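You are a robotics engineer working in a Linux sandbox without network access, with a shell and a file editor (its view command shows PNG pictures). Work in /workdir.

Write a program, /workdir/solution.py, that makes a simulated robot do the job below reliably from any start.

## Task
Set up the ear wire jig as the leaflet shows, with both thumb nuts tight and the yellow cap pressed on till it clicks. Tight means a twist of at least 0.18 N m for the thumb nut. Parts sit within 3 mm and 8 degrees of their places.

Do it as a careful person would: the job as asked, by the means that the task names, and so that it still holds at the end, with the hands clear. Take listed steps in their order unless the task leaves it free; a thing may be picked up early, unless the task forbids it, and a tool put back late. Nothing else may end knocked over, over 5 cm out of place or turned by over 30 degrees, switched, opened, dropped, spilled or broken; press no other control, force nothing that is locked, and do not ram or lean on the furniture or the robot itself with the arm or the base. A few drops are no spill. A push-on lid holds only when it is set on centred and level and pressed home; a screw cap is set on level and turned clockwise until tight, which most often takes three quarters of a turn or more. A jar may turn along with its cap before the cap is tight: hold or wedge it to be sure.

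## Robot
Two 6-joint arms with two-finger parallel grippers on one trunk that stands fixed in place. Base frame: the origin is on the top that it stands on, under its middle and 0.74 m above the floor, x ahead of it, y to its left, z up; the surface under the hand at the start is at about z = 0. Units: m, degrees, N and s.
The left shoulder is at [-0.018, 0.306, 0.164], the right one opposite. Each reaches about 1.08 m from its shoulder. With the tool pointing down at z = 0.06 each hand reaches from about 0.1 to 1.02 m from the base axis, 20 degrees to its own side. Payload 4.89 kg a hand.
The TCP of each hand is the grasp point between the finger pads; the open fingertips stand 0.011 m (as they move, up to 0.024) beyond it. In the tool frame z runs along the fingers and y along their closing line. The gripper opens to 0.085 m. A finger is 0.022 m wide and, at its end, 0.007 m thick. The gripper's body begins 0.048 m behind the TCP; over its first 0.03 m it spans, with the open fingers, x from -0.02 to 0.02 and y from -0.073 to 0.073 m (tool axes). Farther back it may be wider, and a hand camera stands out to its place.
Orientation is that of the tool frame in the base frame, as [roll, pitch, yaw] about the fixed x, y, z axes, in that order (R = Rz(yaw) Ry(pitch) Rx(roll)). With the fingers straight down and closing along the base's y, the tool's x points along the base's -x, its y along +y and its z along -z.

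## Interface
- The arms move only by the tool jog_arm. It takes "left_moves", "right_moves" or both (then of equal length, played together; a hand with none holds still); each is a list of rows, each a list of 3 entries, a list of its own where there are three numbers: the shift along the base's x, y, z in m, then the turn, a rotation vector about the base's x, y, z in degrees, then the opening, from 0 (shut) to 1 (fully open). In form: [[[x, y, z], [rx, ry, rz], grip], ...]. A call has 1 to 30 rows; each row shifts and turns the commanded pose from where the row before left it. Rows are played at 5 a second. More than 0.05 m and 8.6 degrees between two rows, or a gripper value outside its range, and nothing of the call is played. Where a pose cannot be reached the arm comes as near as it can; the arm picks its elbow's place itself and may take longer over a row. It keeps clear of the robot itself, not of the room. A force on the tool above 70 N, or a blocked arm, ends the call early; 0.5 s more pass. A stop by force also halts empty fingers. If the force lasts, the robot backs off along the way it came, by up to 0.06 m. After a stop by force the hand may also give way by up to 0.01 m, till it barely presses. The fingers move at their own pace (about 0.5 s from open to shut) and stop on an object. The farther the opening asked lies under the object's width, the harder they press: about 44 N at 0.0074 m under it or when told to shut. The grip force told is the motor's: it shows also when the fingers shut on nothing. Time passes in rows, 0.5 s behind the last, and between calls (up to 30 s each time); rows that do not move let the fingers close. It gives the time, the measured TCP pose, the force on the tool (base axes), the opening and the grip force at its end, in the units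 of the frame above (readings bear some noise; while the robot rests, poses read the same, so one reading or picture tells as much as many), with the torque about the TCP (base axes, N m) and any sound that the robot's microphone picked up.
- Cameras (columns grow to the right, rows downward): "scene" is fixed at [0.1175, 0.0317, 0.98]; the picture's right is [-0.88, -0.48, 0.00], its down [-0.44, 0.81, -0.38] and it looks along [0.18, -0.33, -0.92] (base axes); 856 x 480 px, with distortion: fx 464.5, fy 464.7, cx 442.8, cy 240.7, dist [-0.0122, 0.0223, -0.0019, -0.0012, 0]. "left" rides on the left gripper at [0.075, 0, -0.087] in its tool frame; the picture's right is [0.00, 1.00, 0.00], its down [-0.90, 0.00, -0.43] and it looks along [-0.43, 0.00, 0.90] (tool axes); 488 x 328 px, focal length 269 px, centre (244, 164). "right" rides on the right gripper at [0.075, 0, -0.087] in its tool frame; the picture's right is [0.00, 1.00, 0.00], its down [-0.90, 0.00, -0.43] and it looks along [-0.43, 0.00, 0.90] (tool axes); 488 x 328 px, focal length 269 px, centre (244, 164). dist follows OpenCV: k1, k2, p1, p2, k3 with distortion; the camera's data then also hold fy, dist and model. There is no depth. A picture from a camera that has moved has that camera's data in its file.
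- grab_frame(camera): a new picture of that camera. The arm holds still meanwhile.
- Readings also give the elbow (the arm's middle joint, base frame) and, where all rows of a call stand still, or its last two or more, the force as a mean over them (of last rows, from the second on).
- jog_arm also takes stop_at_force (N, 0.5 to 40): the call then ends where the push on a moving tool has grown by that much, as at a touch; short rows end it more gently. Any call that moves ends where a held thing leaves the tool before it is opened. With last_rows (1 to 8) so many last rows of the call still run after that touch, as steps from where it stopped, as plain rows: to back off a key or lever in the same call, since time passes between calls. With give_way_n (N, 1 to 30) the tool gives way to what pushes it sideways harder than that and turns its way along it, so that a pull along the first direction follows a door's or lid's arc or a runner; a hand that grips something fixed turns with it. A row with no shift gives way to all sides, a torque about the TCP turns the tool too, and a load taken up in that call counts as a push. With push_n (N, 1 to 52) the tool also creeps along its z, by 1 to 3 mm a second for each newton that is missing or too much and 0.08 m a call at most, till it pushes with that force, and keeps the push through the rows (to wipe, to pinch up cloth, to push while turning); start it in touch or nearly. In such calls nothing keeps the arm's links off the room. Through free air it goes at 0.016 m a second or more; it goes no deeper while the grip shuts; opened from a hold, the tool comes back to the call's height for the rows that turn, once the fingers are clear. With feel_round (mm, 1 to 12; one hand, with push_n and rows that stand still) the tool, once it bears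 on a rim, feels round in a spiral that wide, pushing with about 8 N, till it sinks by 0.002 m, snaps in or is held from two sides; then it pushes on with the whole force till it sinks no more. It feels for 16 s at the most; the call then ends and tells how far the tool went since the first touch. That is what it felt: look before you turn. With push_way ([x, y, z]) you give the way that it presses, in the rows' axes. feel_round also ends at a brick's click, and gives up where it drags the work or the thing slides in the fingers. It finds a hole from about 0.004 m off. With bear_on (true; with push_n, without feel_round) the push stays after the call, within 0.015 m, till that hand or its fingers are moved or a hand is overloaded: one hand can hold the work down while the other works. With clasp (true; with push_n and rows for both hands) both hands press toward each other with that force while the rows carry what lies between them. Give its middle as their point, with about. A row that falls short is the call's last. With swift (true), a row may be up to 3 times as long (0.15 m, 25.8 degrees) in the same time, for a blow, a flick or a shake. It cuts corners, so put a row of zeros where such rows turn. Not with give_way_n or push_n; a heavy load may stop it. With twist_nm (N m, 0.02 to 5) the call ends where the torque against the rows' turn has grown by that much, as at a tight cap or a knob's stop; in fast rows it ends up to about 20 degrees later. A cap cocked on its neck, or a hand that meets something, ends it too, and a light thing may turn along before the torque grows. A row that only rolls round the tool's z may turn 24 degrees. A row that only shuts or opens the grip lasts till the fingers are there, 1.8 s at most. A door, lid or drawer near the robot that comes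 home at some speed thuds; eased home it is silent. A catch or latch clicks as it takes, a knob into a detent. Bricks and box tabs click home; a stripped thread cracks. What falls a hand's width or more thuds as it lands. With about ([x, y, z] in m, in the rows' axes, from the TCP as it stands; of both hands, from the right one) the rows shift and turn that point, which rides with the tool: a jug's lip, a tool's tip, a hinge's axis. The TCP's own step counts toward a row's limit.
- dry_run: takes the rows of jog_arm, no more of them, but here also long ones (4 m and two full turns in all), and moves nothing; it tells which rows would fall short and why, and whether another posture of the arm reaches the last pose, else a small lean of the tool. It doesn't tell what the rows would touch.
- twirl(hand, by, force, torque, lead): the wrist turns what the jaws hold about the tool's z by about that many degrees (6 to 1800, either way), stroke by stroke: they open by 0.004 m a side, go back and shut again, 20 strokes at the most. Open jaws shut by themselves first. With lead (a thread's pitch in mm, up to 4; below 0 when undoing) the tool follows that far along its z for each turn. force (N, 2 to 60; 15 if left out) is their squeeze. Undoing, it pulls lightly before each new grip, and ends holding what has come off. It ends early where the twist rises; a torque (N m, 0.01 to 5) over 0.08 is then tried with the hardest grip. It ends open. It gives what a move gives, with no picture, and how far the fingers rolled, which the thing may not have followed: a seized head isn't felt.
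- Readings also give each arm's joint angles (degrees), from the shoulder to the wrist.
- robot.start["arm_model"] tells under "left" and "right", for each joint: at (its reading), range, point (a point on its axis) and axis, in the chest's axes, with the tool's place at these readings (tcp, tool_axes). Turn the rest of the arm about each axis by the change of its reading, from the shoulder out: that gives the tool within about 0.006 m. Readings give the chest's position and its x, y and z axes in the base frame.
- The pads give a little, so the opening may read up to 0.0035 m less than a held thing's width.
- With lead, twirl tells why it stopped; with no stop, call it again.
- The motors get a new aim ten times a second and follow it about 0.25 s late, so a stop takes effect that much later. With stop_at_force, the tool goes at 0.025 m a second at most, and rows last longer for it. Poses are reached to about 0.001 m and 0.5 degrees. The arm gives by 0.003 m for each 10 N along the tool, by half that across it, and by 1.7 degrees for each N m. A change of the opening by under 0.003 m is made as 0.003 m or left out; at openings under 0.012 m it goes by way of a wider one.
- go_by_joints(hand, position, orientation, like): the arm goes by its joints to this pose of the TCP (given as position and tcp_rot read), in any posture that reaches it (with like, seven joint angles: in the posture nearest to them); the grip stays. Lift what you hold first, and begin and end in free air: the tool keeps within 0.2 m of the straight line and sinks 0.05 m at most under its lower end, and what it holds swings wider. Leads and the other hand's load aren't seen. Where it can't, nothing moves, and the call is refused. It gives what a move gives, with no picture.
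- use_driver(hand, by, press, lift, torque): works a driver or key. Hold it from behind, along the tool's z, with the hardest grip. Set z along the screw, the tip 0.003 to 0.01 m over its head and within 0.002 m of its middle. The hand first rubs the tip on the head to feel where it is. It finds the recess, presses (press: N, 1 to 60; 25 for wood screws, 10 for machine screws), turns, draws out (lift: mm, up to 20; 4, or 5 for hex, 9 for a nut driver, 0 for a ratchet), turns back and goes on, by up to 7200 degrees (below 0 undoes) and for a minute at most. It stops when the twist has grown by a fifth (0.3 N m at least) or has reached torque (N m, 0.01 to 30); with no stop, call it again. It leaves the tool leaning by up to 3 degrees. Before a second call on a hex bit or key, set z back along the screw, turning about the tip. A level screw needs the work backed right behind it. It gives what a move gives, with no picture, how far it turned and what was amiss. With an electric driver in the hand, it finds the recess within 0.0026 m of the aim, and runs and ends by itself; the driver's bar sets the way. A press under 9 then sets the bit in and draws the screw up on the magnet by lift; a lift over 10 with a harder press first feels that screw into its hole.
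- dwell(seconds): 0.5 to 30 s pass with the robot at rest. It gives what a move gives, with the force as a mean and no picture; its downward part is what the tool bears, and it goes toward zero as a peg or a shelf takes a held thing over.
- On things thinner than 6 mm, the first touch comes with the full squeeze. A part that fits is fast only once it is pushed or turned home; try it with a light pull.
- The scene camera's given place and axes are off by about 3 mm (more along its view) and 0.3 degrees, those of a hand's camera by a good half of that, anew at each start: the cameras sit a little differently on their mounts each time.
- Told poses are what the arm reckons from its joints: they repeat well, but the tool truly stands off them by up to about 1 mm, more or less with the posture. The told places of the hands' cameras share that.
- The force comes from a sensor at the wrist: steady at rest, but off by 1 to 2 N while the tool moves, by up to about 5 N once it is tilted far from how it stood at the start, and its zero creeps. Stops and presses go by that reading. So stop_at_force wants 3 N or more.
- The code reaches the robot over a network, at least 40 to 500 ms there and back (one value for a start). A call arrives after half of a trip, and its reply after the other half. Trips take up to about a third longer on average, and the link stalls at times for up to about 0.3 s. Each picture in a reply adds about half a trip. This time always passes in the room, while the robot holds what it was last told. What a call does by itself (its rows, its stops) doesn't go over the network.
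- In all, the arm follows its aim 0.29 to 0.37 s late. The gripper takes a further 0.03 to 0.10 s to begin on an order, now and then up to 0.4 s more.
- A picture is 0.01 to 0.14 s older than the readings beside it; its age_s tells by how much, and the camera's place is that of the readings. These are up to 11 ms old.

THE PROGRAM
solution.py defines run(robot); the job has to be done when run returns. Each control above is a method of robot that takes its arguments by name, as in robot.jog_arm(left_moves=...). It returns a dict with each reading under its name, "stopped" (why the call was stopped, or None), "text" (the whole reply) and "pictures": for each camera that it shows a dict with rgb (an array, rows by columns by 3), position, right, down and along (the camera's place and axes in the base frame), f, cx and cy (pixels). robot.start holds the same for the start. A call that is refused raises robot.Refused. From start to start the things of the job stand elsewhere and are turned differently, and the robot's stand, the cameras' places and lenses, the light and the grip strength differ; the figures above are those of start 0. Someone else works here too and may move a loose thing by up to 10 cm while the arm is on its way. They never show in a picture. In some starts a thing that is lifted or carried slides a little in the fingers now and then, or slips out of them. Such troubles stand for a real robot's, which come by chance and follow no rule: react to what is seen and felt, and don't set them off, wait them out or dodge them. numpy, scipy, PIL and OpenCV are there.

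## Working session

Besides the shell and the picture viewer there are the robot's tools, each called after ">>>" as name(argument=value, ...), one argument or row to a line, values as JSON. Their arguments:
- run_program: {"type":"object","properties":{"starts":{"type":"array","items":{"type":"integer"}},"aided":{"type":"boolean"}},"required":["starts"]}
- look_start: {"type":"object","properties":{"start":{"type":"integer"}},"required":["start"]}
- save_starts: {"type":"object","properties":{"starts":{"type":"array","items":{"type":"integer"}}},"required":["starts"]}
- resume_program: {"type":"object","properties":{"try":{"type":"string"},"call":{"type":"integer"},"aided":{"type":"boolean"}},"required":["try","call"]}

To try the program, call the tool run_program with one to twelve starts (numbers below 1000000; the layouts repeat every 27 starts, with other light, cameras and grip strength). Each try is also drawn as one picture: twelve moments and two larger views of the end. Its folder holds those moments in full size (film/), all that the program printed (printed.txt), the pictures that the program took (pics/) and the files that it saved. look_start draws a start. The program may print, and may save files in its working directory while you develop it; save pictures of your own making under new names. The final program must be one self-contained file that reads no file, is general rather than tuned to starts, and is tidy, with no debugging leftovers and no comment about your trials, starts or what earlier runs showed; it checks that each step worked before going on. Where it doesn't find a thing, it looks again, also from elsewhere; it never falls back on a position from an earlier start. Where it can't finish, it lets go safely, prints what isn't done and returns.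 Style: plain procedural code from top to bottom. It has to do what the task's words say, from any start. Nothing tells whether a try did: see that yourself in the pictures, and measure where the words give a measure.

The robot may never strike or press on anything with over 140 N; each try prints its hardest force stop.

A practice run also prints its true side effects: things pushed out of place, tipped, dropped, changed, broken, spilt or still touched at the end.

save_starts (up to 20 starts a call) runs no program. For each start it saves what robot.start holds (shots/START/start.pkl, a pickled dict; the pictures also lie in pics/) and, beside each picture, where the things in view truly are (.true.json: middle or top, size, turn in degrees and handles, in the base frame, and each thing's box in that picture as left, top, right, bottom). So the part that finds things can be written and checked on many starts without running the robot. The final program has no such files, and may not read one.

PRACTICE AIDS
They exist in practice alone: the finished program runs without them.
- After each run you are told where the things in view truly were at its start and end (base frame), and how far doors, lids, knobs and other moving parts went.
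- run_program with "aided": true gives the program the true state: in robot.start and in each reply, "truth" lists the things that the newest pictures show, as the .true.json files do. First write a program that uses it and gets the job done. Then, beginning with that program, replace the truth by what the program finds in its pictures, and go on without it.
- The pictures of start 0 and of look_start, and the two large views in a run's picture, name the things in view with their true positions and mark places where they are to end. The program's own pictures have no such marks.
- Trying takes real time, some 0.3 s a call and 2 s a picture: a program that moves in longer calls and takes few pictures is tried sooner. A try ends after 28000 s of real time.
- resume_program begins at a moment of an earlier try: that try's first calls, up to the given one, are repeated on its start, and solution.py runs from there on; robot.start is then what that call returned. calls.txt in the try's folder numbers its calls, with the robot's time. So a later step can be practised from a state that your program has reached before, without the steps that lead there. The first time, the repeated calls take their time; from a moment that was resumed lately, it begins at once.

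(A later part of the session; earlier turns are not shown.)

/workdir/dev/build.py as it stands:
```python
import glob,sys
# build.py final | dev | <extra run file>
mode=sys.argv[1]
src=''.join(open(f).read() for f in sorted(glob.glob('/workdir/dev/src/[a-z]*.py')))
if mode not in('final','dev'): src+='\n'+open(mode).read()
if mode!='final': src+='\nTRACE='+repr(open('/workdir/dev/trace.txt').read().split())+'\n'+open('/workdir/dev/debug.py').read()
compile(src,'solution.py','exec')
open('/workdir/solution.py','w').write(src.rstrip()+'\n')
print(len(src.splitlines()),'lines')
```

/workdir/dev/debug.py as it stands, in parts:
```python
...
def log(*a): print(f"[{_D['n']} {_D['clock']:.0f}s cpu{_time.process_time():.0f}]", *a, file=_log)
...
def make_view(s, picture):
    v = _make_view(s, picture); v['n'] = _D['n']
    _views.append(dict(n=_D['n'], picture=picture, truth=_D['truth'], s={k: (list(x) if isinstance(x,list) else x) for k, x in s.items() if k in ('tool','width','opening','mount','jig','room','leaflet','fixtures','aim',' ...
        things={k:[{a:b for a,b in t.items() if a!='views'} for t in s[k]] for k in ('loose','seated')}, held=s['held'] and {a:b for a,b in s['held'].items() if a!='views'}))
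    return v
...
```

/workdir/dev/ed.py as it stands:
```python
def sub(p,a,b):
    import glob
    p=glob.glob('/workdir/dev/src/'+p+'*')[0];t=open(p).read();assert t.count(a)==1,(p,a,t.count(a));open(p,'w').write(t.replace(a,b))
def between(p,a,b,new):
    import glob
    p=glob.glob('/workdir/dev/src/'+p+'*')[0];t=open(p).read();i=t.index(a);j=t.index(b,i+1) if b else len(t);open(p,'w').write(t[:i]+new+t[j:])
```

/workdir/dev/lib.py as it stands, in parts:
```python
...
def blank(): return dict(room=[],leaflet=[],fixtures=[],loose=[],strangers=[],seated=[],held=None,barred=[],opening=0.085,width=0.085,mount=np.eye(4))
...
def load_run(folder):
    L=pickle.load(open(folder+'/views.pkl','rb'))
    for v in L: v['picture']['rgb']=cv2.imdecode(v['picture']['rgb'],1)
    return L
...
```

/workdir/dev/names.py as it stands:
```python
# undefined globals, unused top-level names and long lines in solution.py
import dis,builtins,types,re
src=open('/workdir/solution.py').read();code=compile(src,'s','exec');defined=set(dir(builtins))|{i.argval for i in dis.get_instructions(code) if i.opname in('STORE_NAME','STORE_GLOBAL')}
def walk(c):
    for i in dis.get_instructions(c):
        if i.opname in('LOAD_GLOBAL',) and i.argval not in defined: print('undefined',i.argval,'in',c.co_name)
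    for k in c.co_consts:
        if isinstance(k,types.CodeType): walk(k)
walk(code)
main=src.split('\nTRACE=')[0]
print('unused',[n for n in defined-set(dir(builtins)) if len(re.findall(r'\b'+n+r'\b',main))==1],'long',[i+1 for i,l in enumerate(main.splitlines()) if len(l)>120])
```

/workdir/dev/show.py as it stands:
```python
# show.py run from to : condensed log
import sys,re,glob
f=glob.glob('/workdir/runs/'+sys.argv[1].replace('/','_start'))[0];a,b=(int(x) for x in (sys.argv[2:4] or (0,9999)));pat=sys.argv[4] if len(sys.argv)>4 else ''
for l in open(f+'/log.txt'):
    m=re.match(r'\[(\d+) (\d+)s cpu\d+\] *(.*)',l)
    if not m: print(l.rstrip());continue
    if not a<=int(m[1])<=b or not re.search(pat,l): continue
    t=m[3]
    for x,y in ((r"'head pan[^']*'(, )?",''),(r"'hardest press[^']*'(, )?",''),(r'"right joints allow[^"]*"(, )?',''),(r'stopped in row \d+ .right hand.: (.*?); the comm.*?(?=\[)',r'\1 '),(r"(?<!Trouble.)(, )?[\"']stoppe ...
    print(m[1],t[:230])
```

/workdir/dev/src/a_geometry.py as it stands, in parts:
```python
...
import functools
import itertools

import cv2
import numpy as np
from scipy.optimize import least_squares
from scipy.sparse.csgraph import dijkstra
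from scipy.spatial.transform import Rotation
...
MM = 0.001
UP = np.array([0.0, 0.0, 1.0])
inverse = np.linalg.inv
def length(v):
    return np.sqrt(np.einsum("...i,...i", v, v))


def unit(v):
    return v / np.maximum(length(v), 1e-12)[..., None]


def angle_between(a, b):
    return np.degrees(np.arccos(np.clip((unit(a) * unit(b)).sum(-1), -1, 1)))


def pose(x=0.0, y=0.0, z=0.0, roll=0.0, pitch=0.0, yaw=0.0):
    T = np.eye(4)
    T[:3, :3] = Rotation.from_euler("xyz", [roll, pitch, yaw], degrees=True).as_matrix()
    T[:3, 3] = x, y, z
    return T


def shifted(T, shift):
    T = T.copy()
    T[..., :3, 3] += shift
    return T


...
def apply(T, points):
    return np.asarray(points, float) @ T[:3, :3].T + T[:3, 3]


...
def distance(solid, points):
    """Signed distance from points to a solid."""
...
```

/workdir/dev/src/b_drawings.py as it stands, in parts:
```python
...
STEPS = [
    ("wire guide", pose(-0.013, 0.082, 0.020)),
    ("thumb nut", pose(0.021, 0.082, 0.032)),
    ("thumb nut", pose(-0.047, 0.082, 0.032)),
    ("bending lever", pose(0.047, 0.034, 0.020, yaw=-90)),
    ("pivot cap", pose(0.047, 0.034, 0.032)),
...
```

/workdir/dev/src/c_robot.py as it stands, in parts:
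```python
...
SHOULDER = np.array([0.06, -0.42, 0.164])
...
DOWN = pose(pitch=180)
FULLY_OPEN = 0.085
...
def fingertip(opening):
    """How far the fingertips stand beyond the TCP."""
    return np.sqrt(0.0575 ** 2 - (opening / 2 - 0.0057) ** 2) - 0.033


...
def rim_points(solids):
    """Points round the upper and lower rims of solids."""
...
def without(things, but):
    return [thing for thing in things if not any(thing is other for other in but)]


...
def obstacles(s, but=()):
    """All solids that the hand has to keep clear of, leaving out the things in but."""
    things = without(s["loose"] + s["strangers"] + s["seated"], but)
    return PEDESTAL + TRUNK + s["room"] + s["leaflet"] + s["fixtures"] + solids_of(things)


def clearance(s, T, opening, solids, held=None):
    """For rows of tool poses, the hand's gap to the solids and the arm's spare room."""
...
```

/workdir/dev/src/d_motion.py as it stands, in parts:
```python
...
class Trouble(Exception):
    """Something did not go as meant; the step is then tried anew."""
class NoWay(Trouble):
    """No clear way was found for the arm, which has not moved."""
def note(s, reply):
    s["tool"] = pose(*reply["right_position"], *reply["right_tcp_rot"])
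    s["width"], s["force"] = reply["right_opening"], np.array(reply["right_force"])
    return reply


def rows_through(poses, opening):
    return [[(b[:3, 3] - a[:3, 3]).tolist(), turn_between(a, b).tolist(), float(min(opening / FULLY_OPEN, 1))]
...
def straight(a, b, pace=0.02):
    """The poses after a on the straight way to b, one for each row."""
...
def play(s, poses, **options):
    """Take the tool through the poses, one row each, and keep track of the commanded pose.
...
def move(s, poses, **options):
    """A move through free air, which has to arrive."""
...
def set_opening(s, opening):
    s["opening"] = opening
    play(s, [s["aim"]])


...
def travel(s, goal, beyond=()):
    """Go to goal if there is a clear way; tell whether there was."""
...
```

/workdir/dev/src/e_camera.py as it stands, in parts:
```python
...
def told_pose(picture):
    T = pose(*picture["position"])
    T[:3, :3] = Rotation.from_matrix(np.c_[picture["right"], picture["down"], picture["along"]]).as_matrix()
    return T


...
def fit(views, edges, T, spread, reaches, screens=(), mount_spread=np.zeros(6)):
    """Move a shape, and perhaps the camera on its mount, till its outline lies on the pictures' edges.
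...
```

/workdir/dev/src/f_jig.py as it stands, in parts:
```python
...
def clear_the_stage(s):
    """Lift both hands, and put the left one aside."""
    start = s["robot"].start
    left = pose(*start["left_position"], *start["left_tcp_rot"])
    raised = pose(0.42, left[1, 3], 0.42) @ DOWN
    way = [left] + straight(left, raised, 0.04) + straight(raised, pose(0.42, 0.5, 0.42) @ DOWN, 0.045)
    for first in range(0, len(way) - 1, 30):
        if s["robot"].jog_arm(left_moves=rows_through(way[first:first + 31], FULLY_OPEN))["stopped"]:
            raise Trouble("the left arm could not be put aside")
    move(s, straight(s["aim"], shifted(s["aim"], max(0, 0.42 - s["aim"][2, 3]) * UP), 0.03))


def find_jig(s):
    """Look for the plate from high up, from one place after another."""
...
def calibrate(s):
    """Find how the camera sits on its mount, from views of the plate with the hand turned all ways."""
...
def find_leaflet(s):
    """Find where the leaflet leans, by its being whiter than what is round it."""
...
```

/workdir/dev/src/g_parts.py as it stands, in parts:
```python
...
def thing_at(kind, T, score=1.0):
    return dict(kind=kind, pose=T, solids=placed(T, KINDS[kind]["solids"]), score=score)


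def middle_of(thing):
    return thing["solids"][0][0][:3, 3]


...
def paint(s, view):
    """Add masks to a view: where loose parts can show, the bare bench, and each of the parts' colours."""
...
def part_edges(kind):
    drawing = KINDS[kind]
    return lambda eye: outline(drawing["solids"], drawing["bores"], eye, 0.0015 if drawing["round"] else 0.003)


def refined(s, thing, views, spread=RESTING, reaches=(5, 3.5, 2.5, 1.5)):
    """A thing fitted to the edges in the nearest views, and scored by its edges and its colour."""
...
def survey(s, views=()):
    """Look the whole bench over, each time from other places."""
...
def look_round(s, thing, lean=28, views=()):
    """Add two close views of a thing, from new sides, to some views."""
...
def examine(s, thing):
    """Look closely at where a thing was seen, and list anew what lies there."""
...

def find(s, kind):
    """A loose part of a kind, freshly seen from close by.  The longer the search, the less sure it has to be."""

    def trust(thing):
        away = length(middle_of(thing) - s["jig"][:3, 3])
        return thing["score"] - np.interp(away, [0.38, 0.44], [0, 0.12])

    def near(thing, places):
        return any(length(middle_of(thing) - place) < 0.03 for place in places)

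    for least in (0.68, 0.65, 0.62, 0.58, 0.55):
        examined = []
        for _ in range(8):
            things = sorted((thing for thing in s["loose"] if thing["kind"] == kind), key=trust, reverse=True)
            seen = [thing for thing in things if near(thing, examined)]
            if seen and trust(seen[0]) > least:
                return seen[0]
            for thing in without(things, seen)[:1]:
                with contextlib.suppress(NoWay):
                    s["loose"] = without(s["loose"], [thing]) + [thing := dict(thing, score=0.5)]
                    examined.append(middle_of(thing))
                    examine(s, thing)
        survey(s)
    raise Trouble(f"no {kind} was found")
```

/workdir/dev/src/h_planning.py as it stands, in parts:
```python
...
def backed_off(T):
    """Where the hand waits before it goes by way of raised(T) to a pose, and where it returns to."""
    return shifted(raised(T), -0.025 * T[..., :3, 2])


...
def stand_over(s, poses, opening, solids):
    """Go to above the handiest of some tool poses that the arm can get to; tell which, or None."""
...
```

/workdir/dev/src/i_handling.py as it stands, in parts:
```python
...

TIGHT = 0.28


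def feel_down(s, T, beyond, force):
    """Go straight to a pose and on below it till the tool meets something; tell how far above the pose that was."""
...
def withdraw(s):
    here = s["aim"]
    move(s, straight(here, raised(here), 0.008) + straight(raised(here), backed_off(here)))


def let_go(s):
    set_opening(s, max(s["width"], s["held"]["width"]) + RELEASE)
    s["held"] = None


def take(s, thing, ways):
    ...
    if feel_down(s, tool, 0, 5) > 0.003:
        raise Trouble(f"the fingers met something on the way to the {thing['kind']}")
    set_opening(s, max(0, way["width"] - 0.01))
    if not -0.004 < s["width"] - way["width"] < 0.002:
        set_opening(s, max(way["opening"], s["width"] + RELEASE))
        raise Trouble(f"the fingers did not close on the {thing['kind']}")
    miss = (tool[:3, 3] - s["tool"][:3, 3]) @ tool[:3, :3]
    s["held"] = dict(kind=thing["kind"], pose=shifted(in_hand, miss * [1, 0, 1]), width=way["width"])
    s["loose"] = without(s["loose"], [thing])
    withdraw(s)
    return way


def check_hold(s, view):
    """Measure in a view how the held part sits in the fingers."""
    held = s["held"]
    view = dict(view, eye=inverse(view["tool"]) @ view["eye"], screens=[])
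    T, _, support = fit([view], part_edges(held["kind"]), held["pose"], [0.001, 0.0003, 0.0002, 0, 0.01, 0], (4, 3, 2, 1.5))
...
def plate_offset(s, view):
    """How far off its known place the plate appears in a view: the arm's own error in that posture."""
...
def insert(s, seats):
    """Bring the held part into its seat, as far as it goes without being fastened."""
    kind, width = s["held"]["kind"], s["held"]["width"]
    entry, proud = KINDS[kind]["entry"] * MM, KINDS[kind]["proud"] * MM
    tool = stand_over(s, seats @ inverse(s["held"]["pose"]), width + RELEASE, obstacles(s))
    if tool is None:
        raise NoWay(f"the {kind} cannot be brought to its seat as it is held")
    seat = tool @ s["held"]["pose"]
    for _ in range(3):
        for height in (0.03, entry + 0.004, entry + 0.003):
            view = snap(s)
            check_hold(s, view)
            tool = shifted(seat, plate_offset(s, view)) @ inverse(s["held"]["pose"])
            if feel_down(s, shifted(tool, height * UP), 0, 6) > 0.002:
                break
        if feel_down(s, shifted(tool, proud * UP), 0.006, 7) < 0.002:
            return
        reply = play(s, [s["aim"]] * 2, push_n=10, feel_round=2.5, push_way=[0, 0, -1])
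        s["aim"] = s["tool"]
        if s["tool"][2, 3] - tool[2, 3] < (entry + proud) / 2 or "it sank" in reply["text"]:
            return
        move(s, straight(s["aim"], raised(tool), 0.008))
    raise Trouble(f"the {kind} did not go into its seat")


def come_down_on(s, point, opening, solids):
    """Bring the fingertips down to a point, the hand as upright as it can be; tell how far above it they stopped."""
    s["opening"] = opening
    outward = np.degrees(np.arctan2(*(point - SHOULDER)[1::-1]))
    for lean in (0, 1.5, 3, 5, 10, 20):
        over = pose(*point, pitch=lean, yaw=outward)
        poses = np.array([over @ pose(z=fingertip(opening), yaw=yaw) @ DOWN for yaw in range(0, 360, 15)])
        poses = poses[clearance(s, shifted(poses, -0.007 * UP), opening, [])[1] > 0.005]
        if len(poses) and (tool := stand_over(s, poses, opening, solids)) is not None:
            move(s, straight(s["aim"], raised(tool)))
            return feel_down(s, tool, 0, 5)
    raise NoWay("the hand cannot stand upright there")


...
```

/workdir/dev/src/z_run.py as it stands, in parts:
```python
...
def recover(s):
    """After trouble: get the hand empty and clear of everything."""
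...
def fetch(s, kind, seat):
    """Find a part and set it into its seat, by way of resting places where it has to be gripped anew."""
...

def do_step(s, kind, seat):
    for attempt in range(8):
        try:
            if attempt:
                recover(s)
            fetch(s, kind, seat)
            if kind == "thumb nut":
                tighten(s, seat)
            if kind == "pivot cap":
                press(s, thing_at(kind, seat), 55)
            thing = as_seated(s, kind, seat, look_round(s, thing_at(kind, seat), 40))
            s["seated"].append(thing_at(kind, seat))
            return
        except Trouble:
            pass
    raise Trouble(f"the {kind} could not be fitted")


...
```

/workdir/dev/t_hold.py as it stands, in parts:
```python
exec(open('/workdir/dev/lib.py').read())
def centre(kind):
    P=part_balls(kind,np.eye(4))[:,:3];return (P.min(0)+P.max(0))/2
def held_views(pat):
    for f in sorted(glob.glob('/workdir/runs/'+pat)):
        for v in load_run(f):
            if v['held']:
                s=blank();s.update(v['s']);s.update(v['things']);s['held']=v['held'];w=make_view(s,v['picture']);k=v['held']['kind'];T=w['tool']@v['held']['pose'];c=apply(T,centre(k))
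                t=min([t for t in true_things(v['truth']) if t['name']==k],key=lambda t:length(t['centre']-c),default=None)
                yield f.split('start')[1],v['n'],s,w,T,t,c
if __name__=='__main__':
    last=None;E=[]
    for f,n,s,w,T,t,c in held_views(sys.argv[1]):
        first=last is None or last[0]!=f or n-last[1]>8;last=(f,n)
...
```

```bash
cd /workdir && cat > /tmp/a.py <<'E'
__name__='x';exec(open('/workdir/dev/t_hold.py').read())
last=-9
for pat in ('016_start100','016_start107'):
  for f,n,s,w,T,t,c in held_views(pat):
    e=(t['centre']-c)*1000;r=check_hold(s,w);T2=w['tool']@s['held']['pose'];e2=(t['centre']-apply(T2,centre(s['held']['kind'])))*1000
    if not 0<n-last<8: print('\n',f,n,s['held']['kind'],'lean',int(angle_between(w['tool'][:3,2],-UP)),'tilt',t['tilt'],e.round(1),end='')
    print(' >',e2.round(1),round(r[-1],1),end='');last=n
E
OMP_NUM_THREADS=1 python /tmp/a.py | sed 's/\b0\././g;s/  */ /g;s/\[ /[/g'; python dev/show.py 016/82 170 186 | cut -c1-180
```

```text
 100 64 wire guide lean 0 tilt 0 [.2 -.9 -.8] > [.6 -.8 -.6] .5 > [.4 .1 -.7] .6 > [1.2 -.9 .1] .6
 100 95 thumb nut lean 0 tilt 0 [.2 -.5 .4] > [.1 -.4 .4] .8 > [.3 -.9 -. ] .9 > [.5 .1 .3] .8
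 100 134 thumb nut lean 0 tilt 0 [1.2 -.9 -.2] > [1. -.7 -.2] .9 > [.3 -.1 .1] .9 > [.4 -.7 -.1] .8
 100 228 bending lever lean 0 tilt 0 [.7 -1.3 .3] > [.3 -1. .5] .6 > [.7 -.9 .1] .6 > [.5 -1. .2] .5
 100 259 pivot cap lean 0 tilt 0 [.4 -.5 2. ] > [.2 -.4 2. ] 1.0 > [.3 -.4 1.6] .9 > [-.3 -.2 1.4] .9
 100 374 nylon roller lean 69 tilt 2 [-.7 .8 -1.4] > [-.6 .9 -1.1] .9 > [-.2 .9 -.8] .9 > [-.4 .3 -.6] 1.0
 100 426 small former lean 50 tilt 0 [1.3 -1.8 .9] > [1.4 -1.8 1. ] .7 > [.6 -1.9 1.4] .6 > [1.2 -1.4 2. ] .7
 100 501 large former lean 50 tilt 3 [-.8 -2.5 . ] > [-1.3 -3.1 .6] .6 > [-1.6 -3.2 .1] .7 > [-2. -2.5 .6] .6
 100 534 stop peg lean 20 tilt 0 [. -.5 .5] > [.3 -.5 .4] .6 > [.7 -.8 .1] .8 > [.7 -.7 . ] .7
 100 658 stop peg lean 30 tilt 1 [-.2 -1. .6] > [-.2 -.8 .5] .8 > [-. -.9 .5] .6 > [.2 -.9 .6] .6
 100 696 stop peg lean 9 tilt 0 [.4 -.5 .4] > [.4 -.5 .4] .7 > [-.4 -.5 . ] .7 > [.4 -.6 .2] .6
 107 64 wire guide lean 0 tilt 0 [-.5 .1 1.4] > [-.8 .2 1.4] .8 > [-.3 -. .6] .7 > [.1 -. 1.3] .8
 107 96 thumb nut lean 0 tilt 0 [.1 .2 1.2] > [-.5 .1 1.2] .8 > [.6 .1 1.1] .8 > [.6 -. 1.3] .7
 107 135 thumb nut lean 0 tilt 0 [1.9 -.1 .9] > [.1 -.2 .8] .9 > [.2 .2 .7] .8 > [-.2 -.1 .9] .8
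 107 176 bending lever lean 0 tilt 0 [.7 -.8 1. ] > [.6 -.5 1. ] .6 > [-.2 -.2 .2] .6 > [. -.4 -. ] .6
 107 207 pivot cap lean 0 tilt 0 [.4 -.3 2.3] > [.3 .1 2.3] .7 > [.4 . 2.1] .8 > [-.3 -.1 1.6] .7
 107 250 nylon roller lean 0 tilt 0 [-.1 -.4 1.2] > [-.1 -.6 1.2] .8 > [-. -.1 .4] .8 > [.4 -. 1.2] .9
 107 333 small former lean 29 tilt 0 [.7 .3 .9] > [.8 .4 1. ] .5 > [.2 .6 .8] .7 > [.1 .7 1.2] .8
 107 364 large former lean 10 tilt 0 [.5 -.4 1.1] > [-. -.4 1. ] .6 > [.3 .2 .7] .7 > [.6 -.2 .9] .8
 107 395 stop peg lean 20 tilt 0 [.3 -.4 .2] > [-.2 .5 .5] .6 > [.1 -.2 1.1] .5 > [.1 -.2 .3] .4
 107 426 stop peg lean 0 tilt 0 [.2 .2 .1] > [. -. .1] .7 > [-.1 .2 .9] .6 > [-.2 -.1 .8] .6
 107 497 stop peg lean 10 tilt 0 [.2 .9 .7] > [.1 .5 .8] .7 > [.4 -.2 .6] .6 > [.4 .1 1.3] .8170 j 6  [.4319 -.3569 .0819] [179.9 .2 -85.2] F [.1 -.5 -1.4] w .012 33.6 
170 take [{bending lever [427.3 -296.9 -.3 0 0 -85.7] score: .7454 support: .6753} list28]  -> {cost: 3.3001 take: [431.8 -356.8 27.2 -180 0 -85.7] put: [377.1 -355.2 47.5 -180 0 -
172 j 6  [.3775 -.3545 .1023] [180 -.2 -90] F [0 -.8 -1.2] w .012 33.6 
173 check_hold [view173]  -> [[-.4 -.1 -0 -0 -0 0] [-.3661 .0618 .0185] .4754]
174 j 8 {saf: 6} [.3768 -.3558 .077] [-179.8 .1 -90.4] F [0 -1.1 -.8] w .012 34.2 
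174 feel_down [[377.3 -355.6 76.9 -180 0 -90.2] 0 6]  -> .0001
175 check_hold [view175]  -> [[.1 -0 0 -0 -0 0] [.0515 .0369 -.0008] .3684]
176 j 3 {saf: 6} [.3775 -.3546 .0705] [-179.8 .1 -90.4] F [-.4 -1 -.2] w .012 33.5 
176 feel_down [[377.5 -355.2 70.8 -180 .1 -90.2] 0 6]  -> -.0003
177 check_hold [view177]  -> [[.2 -.1 0 -0 -.2 0] [.1863 .0913 -.0089] .3276]
178 j 2 {saf: 6} [.3773 -.3544 .0695] [-179.8 .1 -90.4] F [-.5 -1.1 -.7] w .012 33.3 
178 feel_down [[377.4 -355.3 69.6 -180 .3 -90.2] 0 6]  -> -.0001
179 j 9 {saf: 7} [.3773 -.3551 .0476] [-179.7 -.3 -90.3] F [-1.2 -.8 .6] w .012 33.5 TOUCH [
179 feel_down [[377.4 -355.3 46.6 -180 .3 -90.2] .006 7]  -> .001
179 insert [arr(1 4 4)]  -> None
180 j 1  [.3773 -.3552 .0476] [-179.9 .2 -90.3] F [-.7 -.7 .4] w .0184 .1 
181 j 6  [.3774 -.3552 .1026] [-179.8 .2 -90.3] F [-.4 -.4 -.5] w .0184 0 
183 j 9  [.4071 -.4227 .1704] [179.8 21.4 -60.3] F [0 .7 -.5] w .0184 .1 
186 j 16  [.3638 -.4376 .1664] [160.3 16.5 -149.5] F [.7 .9 .9] w .0184 0 
```

```bash
cd /workdir && cat > /tmp/e.py <<'E'
exec(open('/workdir/dev/ed.py').read())
between('i_','def check_hold(','def plate_offset(','''def check_hold(s, view):
    """Measure in a view how the held part sits in the fingers, in which it may have slid down or tipped."""
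    held, down = s["held"], unit(-view["tool"][2, :3] * [1, 0, 1])
    view = dict(view, eye=inverse(view["tool"]) @ view["eye"], screens=[])
    pinch = pose(z=fingertip(held["width"]) - 0.005)
    fits = []
    for slide, tip in itertools.product((0, 2, 4, 7), (0, 4, -4, 8, -8, 14, -14)):
        guess = shifted(pinch @ pose(pitch=tip) @ inverse(pinch) @ held["pose"], slide * MM * down)
        T, _, support = fit([view], part_edges(held["kind"]), guess, [0.001, 0.0003, 0.0002, 0, 0.01, 0], (4, 3, 2, 1.5))
        fits.append((support - 0.1 * bool(slide or tip) - 0.01 * (slide + abs(tip)), T))
    support, T = max(fits, key=lambda each: each[0])
    s["held"] = dict(held, pose=T)
    return support


''')
E
python /tmp/e.py; cat > dev/t_hold2.py <<'E'
__name__='x';exec(open('/workdir/dev/t_hold.py').read())
E=[]
for f,n,s,w,T,t,c in held_views(sys.argv[1]):
    if t is None: continue
    k=s['held']['kind'];e=(t['centre']-c)*1000;r=check_hold(s,w);T2=w['tool']@s['held']['pose'];e2=(t['centre']-apply(T2,centre(k)))*1000;tl=angle_between(T2[:3,2],UP);E.append([length(e[:2]),length(e2[:2]),abs(e2[2])])
    if length(e-e2)>1.9 or abs(tl-t['tilt'])>2.5 or t['tilt']>2 or length(e2)>3 or r<.35: print(f,n,k,'lean',int(angle_between(w['tool'][:3,2],-UP)),'tilt',t['tilt'],round(tl),e.round(1),e2.round(1),round(r,2))
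print(np.percentile(E,[50,90],axis=0))
E
OMP_NUM_THREADS=1 python dev/t_hold2.py '016_*'
```

```text
100 64 wire guide lean 0 tilt 0 0 [ 0.2 -0.9 -0.8] [-0.  -0.8  1.2] 0.78
100 66 wire guide lean 0 tilt 1 0 [ 0.3  0.  -0.9] [-0.4  0.   1.1] 0.78
100 68 wire guide lean 0 tilt 1 1 [ 1.3 -1.  -0.1] [ 0.5 -1.   1.8] 0.73
100 501 large former lean 50 tilt 3 3 [-0.8 -2.5  0. ] [ 0.7 -1.1  0.9] 0.64
100 503 large former lean 49 tilt 2 1 [-1.6 -3.2  0.1] [-1.6 -3.2  0.1] 0.7
100 505 large former lean 48 tilt 1 0 [-2.1 -2.5  0.5] [-2.  -2.5  0.6] 0.65
100 700 stop peg lean 10 tilt 1 4 [ 0.4 -0.6  0.2] [ 0.4 -0.3  0.8] 0.68
104 64 wire guide lean 0 tilt 0 1 [-0.  -0.1  0.1] [-0.6 -0.   2. ] 0.66
104 134 thumb nut lean 19 tilt 0 4 [0.2 0.  0.4] [0.4 0.1 2.6] 0.67
104 136 thumb nut lean 19 tilt 0 4 [ 1.1 -0.1 -0.5] [ 0.9 -0.1  1.8] 0.64
104 138 thumb nut lean 19 tilt 0 4 [ 0.1 -0.1  0.3] [-0.1 -0.1  2.6] 0.7
104 173 bending lever lean 0 tilt 0 4 [ 0.6 -0.3 -0.3] [ 0.1 -0.8  1.7] 0.47
104 175 bending lever lean 0 tilt 1 0 [0.4 0.1 0.3] [-0.5 -0.5  2.3] 0.43
104 250 nylon roller lean 0 tilt 0 0 [ 0.4  0.2 -0.2] [ 0.3 -1.2  1.8] 0.84
104 282 small former lean 0 tilt 0 0 [ 0.3 -0.2  0.5] [1.3 0.3 2.5] 0.67
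104 313 large former lean 0 tilt 0 1 [-0.5  0.1 -0.1] [-0.5 -1.   1.8] 0.74
104 406 stop peg lean 29 tilt 0 4 [-0.1 -0.4  0. ] [-0.1 -0.9 -0.4] 0.61
104 410 stop peg lean 30 tilt 1 4 [-0.4  0.   0.7] [-0.4 -0.9  0.5] 0.69
107 250 nylon roller lean 0 tilt 0 0 [-0.1 -0.4  1.2] [-0.  -2.   3.1] 0.79
107 333 small former lean 29 tilt 0 4 [0.7 0.3 0.9] [0.1 0.  0.7] 0.66
107 395 stop peg lean 20 tilt 0 0 [ 0.3 -0.4  0.2] [-0.7  1.4  4.9] 0.73
107 397 stop peg lean 20 tilt 0 4 [-0.2  0.3  1.3] [-0.3  0.5  0.9] 0.62
107 399 stop peg lean 20 tilt 0 1 [ 0.1 -0.1  0.4] [-0.5  0.9  7.8] 0.59
81 281 small former lean 30 tilt 1 1 [ 0.2 -0.   0.2] [ 0.2 -0.   4.2] 0.75
81 341 stop peg lean 0 tilt 0 4 [0.5 0.1 0.5] [0.6 0.6 0.5] 0.72
81 370 stop peg lean 29 tilt 0 4 [-0.1 -0.3  1.1] [0.5 0.3 1.2] 0.58
81 372 stop peg lean 29 tilt 0 4 [0.9 0.8 0.8] [ 0.2 -0.1  0.8] 0.49
82 173 bending lever lean 0 tilt 4 0 [-0.4 -0.8 -2.5] [-0.4 -1.2 -2.5] 0.48
82 175 bending lever lean 0 tilt 5 0 [ 0.1 -1.5 -2.3] [ 0.2 -1.5 -2.4] 0.37
82 177 bending lever lean 0 tilt 5 0 [-0.2 -1.7 -3.1] [-0.1 -1.6 -3.4] 0.33
85 430 stop peg lean 40 tilt 1 4 [-1.  -0.5  0.8] [-1.1 -0.8  7.5] 0.65
93 96 thumb nut lean 0 tilt 0 0 [-0.6 -0.5 -0.6] [-1.5 -0.4  1.4] 0.72
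93 179 bending lever lean 0 tilt 0 0 [0.2 1.  0.8] [0.1 1.1 0.7] 0.34
93 247 nylon roller lean 0 tilt 0 0 [ 0.2 -0.3 -0.6] [ 0.1 -1.4  1.4] 0.86
93 392 stop peg lean 0 tilt 0 4 [-0.7  0.2  0.8] [-0.6  0.1  0.2] 0.68
94 175 bending lever lean 30 tilt 0 0 [-1.1 -0.3  0.5] [-0.4 -0.2  0.1] 0.32
96 177 bending lever lean 0 tilt 0 0 [-0.1 -1.1 -0.2] [ 0.2 -0.4  2. ] 0.73
96 179 bending lever lean 0 tilt 0 0 [ 0.5 -0.4  0.3] [ 0.6 -0.4  2.5] 0.73
96 181 bending lever lean 0 tilt 0 0 [-0.1 -0.5  0.2] [-0.1 -0.5  2.4] 0.71
96 253 nylon roller lean 0 tilt 0 0 [-0.1  0.1 -0.5] [-0.2 -1.2  1.5] 0.82
96 496 stop peg lean 10 tilt 0 4 [ 0.5 -0.4 -0.1] [0.4 0.1 0.1] 0.73
[[0.5926 0.6107 0.4601]
 [1.1129 1.1441 1.4974]]
```

```bash
cd /workdir && cat > /tmp/e.py <<'E'
exec(open('/workdir/dev/ed.py').read())
between('i_','def check_hold(','def plate_offset(','''def check_hold(s, view):
    """Measure in a view how the held part sits in the fingers."""
    view = dict(view, eye=inverse(view["tool"]) @ view["eye"], screens=[])
    spread = [0.001, 0.0003, 0.0002, 0, 0.01, 0]
    T = fit([view], part_edges(s["held"]["kind"]), s["held"]["pose"], spread, (4, 3, 2, 1.5))[0]
    s["held"] = dict(s["held"], pose=T)


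''')
sub('d_','''    return reply


def rows_through''','''    s["clicked"] |= "snap" in reply["text"] or "click" in reply["text"]
    return reply


def rows_through''')
sub('i_','''    s["loose"] = without(s["loose"], [thing])
    withdraw(s)
    return way
''','''    s["loose"] = without(s["loose"], [thing])
    stopped = play(s, straight(s["aim"], raised(s["aim"]), 0.005), stop_at_force=30)["stopped"]
    if stopped:
        if s["width"] > way["width"] - 0.005:
            let_go(s)
        raise Trouble(f"the {thing['kind']} did not come along")
    move(s, straight(s["aim"], backed_off(tool)))
    return way
''')
sub('i_','''    for _ in range(3):
        for height in''','''    for push, wide in ((10, 2.5), (15, 5)):
        for height in''')
sub('i_','''push_n=10, feel_round=2.5, push_way=[0, 0, -1])
        s["aim"] = s["tool"]
''','''push_n=push, feel_round=wide, push_way=[0, 0, -1])
        s["aim"] = s["tool"]
        if s["width"] < width - 0.005:
            raise Trouble(f"the {kind} left the fingers")
''')
between('i_','def come_down_on(',None,'''# ---------------------------------------------------------------- fastening and checking

TIGHT = 0.27


def come_down_on(s, point, opening, swing):
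    """Bring the fingertips down to a point, and tell how far above it they were stopped.

    The hand stands as upright as it can, with room to sink further and to roll by swing degrees either way.
    """
    s["opening"] = opening
    outward = np.degrees(np.arctan2(*(point - SHOULDER)[1::-1]))
    for lean in (0, 1.5, 3, 5, 10, 20):
        over = pose(*point, pitch=lean, yaw=outward)
        poses = np.array([over @ pose(z=fingertip(opening), yaw=yaw) @ DOWN for yaw in range(0, 360, 15)])
        for roll in (-swing, 0, swing):
            poses = poses[clearance(s, poses @ pose(z=0.005, yaw=roll), opening, [])[1] > 0.007]
        if len(poses) and (tool := stand_over(s, poses, opening, obstacles(s))) is not None:
            return feel_down(s, tool, 0, 5)
    raise NoWay("the hand cannot stand upright there")


def tighten(s, seat):
    """Run down the thumb nut that stands on its stud, some turns at a time, till it is tight."""
    for _ in range(12):
        if come_down_on(s, apply(seat, [0, 0, 0.0095]), 0.034, 45) > 0.002:
            raise Trouble("the fingers do not get round the thumb nut")
        reply = note(s, s["robot"].twirl(hand="right", by=800, force=30, torque=TIGHT, lead=1))
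        s["aim"] = s["tool"]
        set_opening(s, 0.036)
        withdraw(s)
        if "rose to the torque" in reply["text"]:
            return
    raise Trouble("the thumb nut did not get tight")


def press(s, thing, force):
    """Press on a thing's top with the shut fingers, harder and harder, till it clicks or the force is reached."""
    top = np.r_[thing["pose"][:2, 3], rim_points(thing["solids"])[:, 2].max()]
    come_down_on(s, top - 0.002 * UP, 0, 0)
    touch, rest = s["aim"], s["force"][2]
    for depth in np.arange(0.002, 0.03, 0.0015):
        if play(s, [shifted(touch, -depth * UP)])["stopped"] or s["clicked"] or s["force"][2] - rest > force:
            break
    play(s, straight(s["aim"], touch, 0.004))
    withdraw(s)


def as_seated(s, kind, seat, views):
    """A part as it is found at its seat in some views."""
    views = [dict(view, eye=shifted(view["eye"], -plate_offset(s, view))) for view in views]
    guesses = [thing_at(kind, shifted(seat, up * UP)) for up in np.arange(0, 0.016, 0.003)]
    spread = [0.0005, 0.0005, 0.003, 0.03, 0.03, 0.03]
    return max((refined(s, guess, views, spread) for guess in guesses), key=score_of)


def inspect(s, kind, seat):
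    """Look closely at a seat.  Returns the part that is there, with its height over the seat, or None."""
    views = []
    for least in (0.62, 0.55):
        views = look_round(s, thing_at(kind, seat), 40, views)
        thing = as_seated(s, kind, seat, views)
        x, y, height = (thing["pose"] - seat)[:3, 3]
        if thing["score"] > least and np.hypot(x, y) < 0.0025 and angle_between(thing["pose"][:3, 2], UP) < 6:
            s["loose"] = [other for other in s["loose"] if length(middle_of(other) - middle_of(thing)) > 0.009]
            return dict(thing, height=height)
    return None


''')
sub('i_','''TIGHT = 0.28

''','')
between('z_','def do_step(',None,'''def fasten(s, thing, seat):
    """Tighten or press home a part that is in its seat, if it needs that; returns the part as it is then seen."""
    kind = thing["kind"]
    if kind == "thumb nut":
        tighten(s, seat)
    elif kind == "pivot cap":
        press(s, thing, 55)
        if not s["clicked"]:
            raise Trouble("the pivot cap did not click")
    elif thing["height"] > HOME and kind != "bending lever":
        press(s, thing, 25)
    else:
        return thing
    return inspect(s, kind, seat)


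def do_step(s, kind, seat, look_first=False):
    """Fit one part and see that it sits.  After trouble the step goes on from how things then stand."""
    s["clicked"] = look_first
    trouble = None
    for _ in range(10):
        try:
            if trouble:
                recover(s)
            thing = inspect(s, kind, seat) if trouble or look_first else None
            if not thing:
                s["clicked"] = False
                fetch(s, kind, seat)
                thing = inspect(s, kind, seat)
            thing = thing and fasten(s, thing, seat)
            if thing and thing["height"] < HOME:
                return s["seated"].append(thing_at(kind, seat))
            survey(s)
            raise Trouble(f"the {kind} does not sit in its place")
        except (Trouble, s["robot"].Refused) as why:
            trouble = why
    raise Trouble(trouble)


def get_bearings(s):
    """Find the jig, the leaflet and the loose parts."""
    for tries_left in (2, 1, 0):
        try:
            clear_the_stage(s)
            find_jig(s)
            find_leaflet(s)
            return survey(s, calibrate(s))
        except Trouble:
            if not tries_left:
                raise
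            recover(s)


def check_all(s):
    """Look the finished jig over, and see again to any part that does not seem to sit."""
    views = look_round(s, dict(solids=s["fixtures"][:1]))
    for thing in list(s["seated"]):
        kind, seat, others = thing["kind"], thing["pose"], without(s["seated"], [thing])
        seen = as_seated(dict(s, seated=others), kind, seat, views)
        if seen["score"] < 0.5 or length((seen["pose"] - seat)[:3, 3]) > 0.003:
            s["seated"] = others
            do_step(s, kind, seat, look_first=True)


def stand_clear(s):
    """Leave the hand empty and high above the bench."""
    for _ in range(3):
        with contextlib.suppress(Trouble, s["robot"].Refused):
            recover(s)
            if travel(s, pose(0.3, -0.25, 0.4) @ DOWN):
                return
    if s["held"]:
        with contextlib.suppress(Trouble):
            feel_down(s, s["aim"], s["aim"][2, 3], 4)
            let_go(s)
            withdraw(s)


def run(robot):
    s = dict(robot=robot, room=[], leaflet=[], fixtures=[], loose=[], strangers=[], seated=[], barred=[],
             held=None, clicked=False, opening=FULLY_OPEN, mount=np.eye(4), turns=itertools.count())
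    note(s, robot.start)
    s["aim"], s["camera"] = s["tool"], inverse(s["tool"]) @ told_pose(robot.start["pictures"]["right"])
    try:
        get_bearings(s)
        for kind, seat in STEPS:
            do_step(s, kind, s["jig"] @ seat)
        check_all(s)
        print("The jig is set up.")
    except (Trouble, robot.Refused) as why:
        missing = Counter(kind for kind, _ in STEPS) - Counter(thing["kind"] for thing in s["seated"])
        print(f"Stopped, as {why}.  Not fitted: {', '.join(missing.elements()) or 'none, but not all is checked'}.")
    stand_clear(s)
''')
sub('z_','''the job


''','''the job

HOME = 0.002


''')
sub('a_','''import itertools
''','''import itertools
from collections import Counter
''')
sub('a_','''from scipy.optimize import least_squares
''','')
sub('f_','''    start = s["robot"].start
    left = pose(*start["left_position"], *start["left_tcp_rot"])
    raised = pose(0.42, left[1, 3], 0.42) @ DOWN
    way = [left] + straight(left, raised, 0.04) + straight(raised, pose''','''    now = s["robot"].dwell(seconds=0.5)
    left = pose(*now["left_position"], *now["left_tcp_rot"])
    high = pose(0.42, left[1, 3], 0.42) @ DOWN
    way = [left] + straight(left, high, 0.04) + straight(high, pose''')
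E
python /tmp/e.py; python dev/build.py dev; python dev/names.py
cat > dev/t_empty.py <<'E'
exec(open('/workdir/dev/lib.py').read())
import re,collections
A=collections.defaultdict(list)
for f in sorted(glob.glob('/workdir/runs/'+sys.argv[1])):
    L=load_run(f);ns=[int(l[1:].split()[0]) for l in open(f+'/log.txt') if '] as_seated' in l]
    for i,n in enumerate(ns[:10]):
        vs=[v for v in L if v['n']<=n][-2:];s=blank();s.update(vs[-1]['s']);s['seated']=[thing_at(k,s['jig']@T) for k,T in STEPS[:i+1]];V=[make_view(dict(s,**v['s']),v['picture']) for v in [L[8]]+vs]
        for v in V: paint(s,v)
        k,T=STEPS[i+1];t=as_seated(s,k,s['jig']@T,V[1:]);e=(t['pose']-s['jig']@T)[:3,3]*1000;A[k].append((round(float(t['score']),2),int(e[2])))
for k in A: print(k,sorted(A[k])[-4:])
E
OMP_NUM_THREADS=1 python dev/t_empty.py '016_*'
```

```text
1592 lines
unused ['run', 'xyz', 'LEANING'] long [306, 1001, 1026, 1112, 1287]
thumb nut [(0.0, 13), (0.0, 13), (0.0, 15), (0.0, 15)]
bending lever [(0.0, 7), (0.02, -1), (0.16, 20), (0.29, 14)]
pivot cap [(0.0, 11), (0.0, 11), (0.0, 12), (0.0, 12)]
nylon roller [(0.28, 2), (0.29, 0), (0.34, 5), (0.35, 10)]
small former [(0.0, 10), (0.0, 11), (0.0, 13), (0.0, 14)]
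large former [(0.0, 8), (0.0, 9), (0.0, 11), (0.0, 11)]
stop peg [(0.21, 5), (0.22, 0), (0.23, 2), (0.25, 2)]
```

```bash
cd /workdir && cat > /tmp/e.py <<'E'
exec(open('/workdir/dev/ed.py').read())
between('z_','def do_step(','def get_bearings(','''def do_step(s, kind, seat, look_first=False):
    """Fit one part and see that it sits.  After trouble the step goes on from how things then stand."""
    trouble = None
    for _ in range(10):
        try:
            if trouble:
                recover(s)
            thing = look_first and inspect(s, kind, seat)
            look_first = True
            if not thing:
                fetch(s, kind, seat)
                thing = inspect(s, kind, seat)
            thing = thing and fasten(s, thing, seat)
            if not thing:
                survey(s)
            elif thing["height"] < HOME:
                return s["seated"].append(thing_at(kind, seat))
            elif kind != "thumb nut":
                s["loose"].append(thing)
                look_first = False
            raise Trouble(f"the {kind} does not sit in its place")
        except (Trouble, s["robot"].Refused) as why:
            trouble = why
    raise Trouble(trouble)


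''')
sub('i_','''    move(s, straight(s["aim"], backed_off(tool)))
    return way''','''    s["clicked"] &= thing["kind"] != "pivot cap"
    move(s, straight(s["aim"], backed_off(tool)))
    return way''')
between('g_','def find(',None,'''def trust(s, thing):
    """How sure a thing is one of the jig's parts; far from the jig lie those of other work."""
    return thing["score"] - np.interp(length(middle_of(thing) - s["jig"][:3, 3]), [0.38, 0.44], [0, 0.12])


def find(s, kind):
    """A loose part of a kind, freshly seen from close by.  The longer the search, the less sure it has to be."""
    for least in (0.68, 0.65, 0.62, 0.58, 0.55):
        examined = []
        for _ in range(8):
            things = [thing for thing in s["loose"] if thing["kind"] == kind]
            things.sort(key=lambda thing: (distance(s["fixtures"][0], middle_of(thing)) > 0.025, -trust(s, thing)))
            seen = [thing for thing in things if any(length(middle_of(thing) - place) < 0.03 for place in examined)]
            for thing in seen:
                if trust(s, thing) > least:
                    return thing
            for thing in without(things, seen)[:1]:
                examined.append(middle_of(thing))
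                thing["score"] = 0.5
                with contextlib.suppress(NoWay):
                    examine(s, thing)
        survey(s)
    raise Trouble(f"no {kind} was found")


''')
E
python /tmp/e.py; echo "find take put_down insert tighten press as_seated recover survey feel_down do_step check_all" > dev/trace.txt; python dev/build.py dev
cat > dev/sum.py <<'E'
# sum.py 017 : troubles and true end state per try
exec(open('/workdir/dev/lib.py').read())
import re
for f in sorted(glob.glob(f'/workdir/runs/{sys.argv[1]}_*')):
    n=int(f.split('start')[1]);o=[];last=None
    for l in open(f+'/log.txt'):
        if '!!' in l and l[:6]!=last:
            last=l[:6];o.append(l[1:].split()[0]+' '+re.sub(r"Trouble|NoWay|stopped in row \d+ \(right hand\): |; the commanded.*|[()'\n]|the ",' ',l.split('!! ')[1]).replace('  ',' ').replace('  ',' ')[:48])
    print(n,open(f+'/printed.txt').read().strip()[-150:],l.split(']')[0][1:],';'.join(o[:int(sys.argv[2]) if sys.argv[2:] else 8]))
E
```

```text
1595 lines
```

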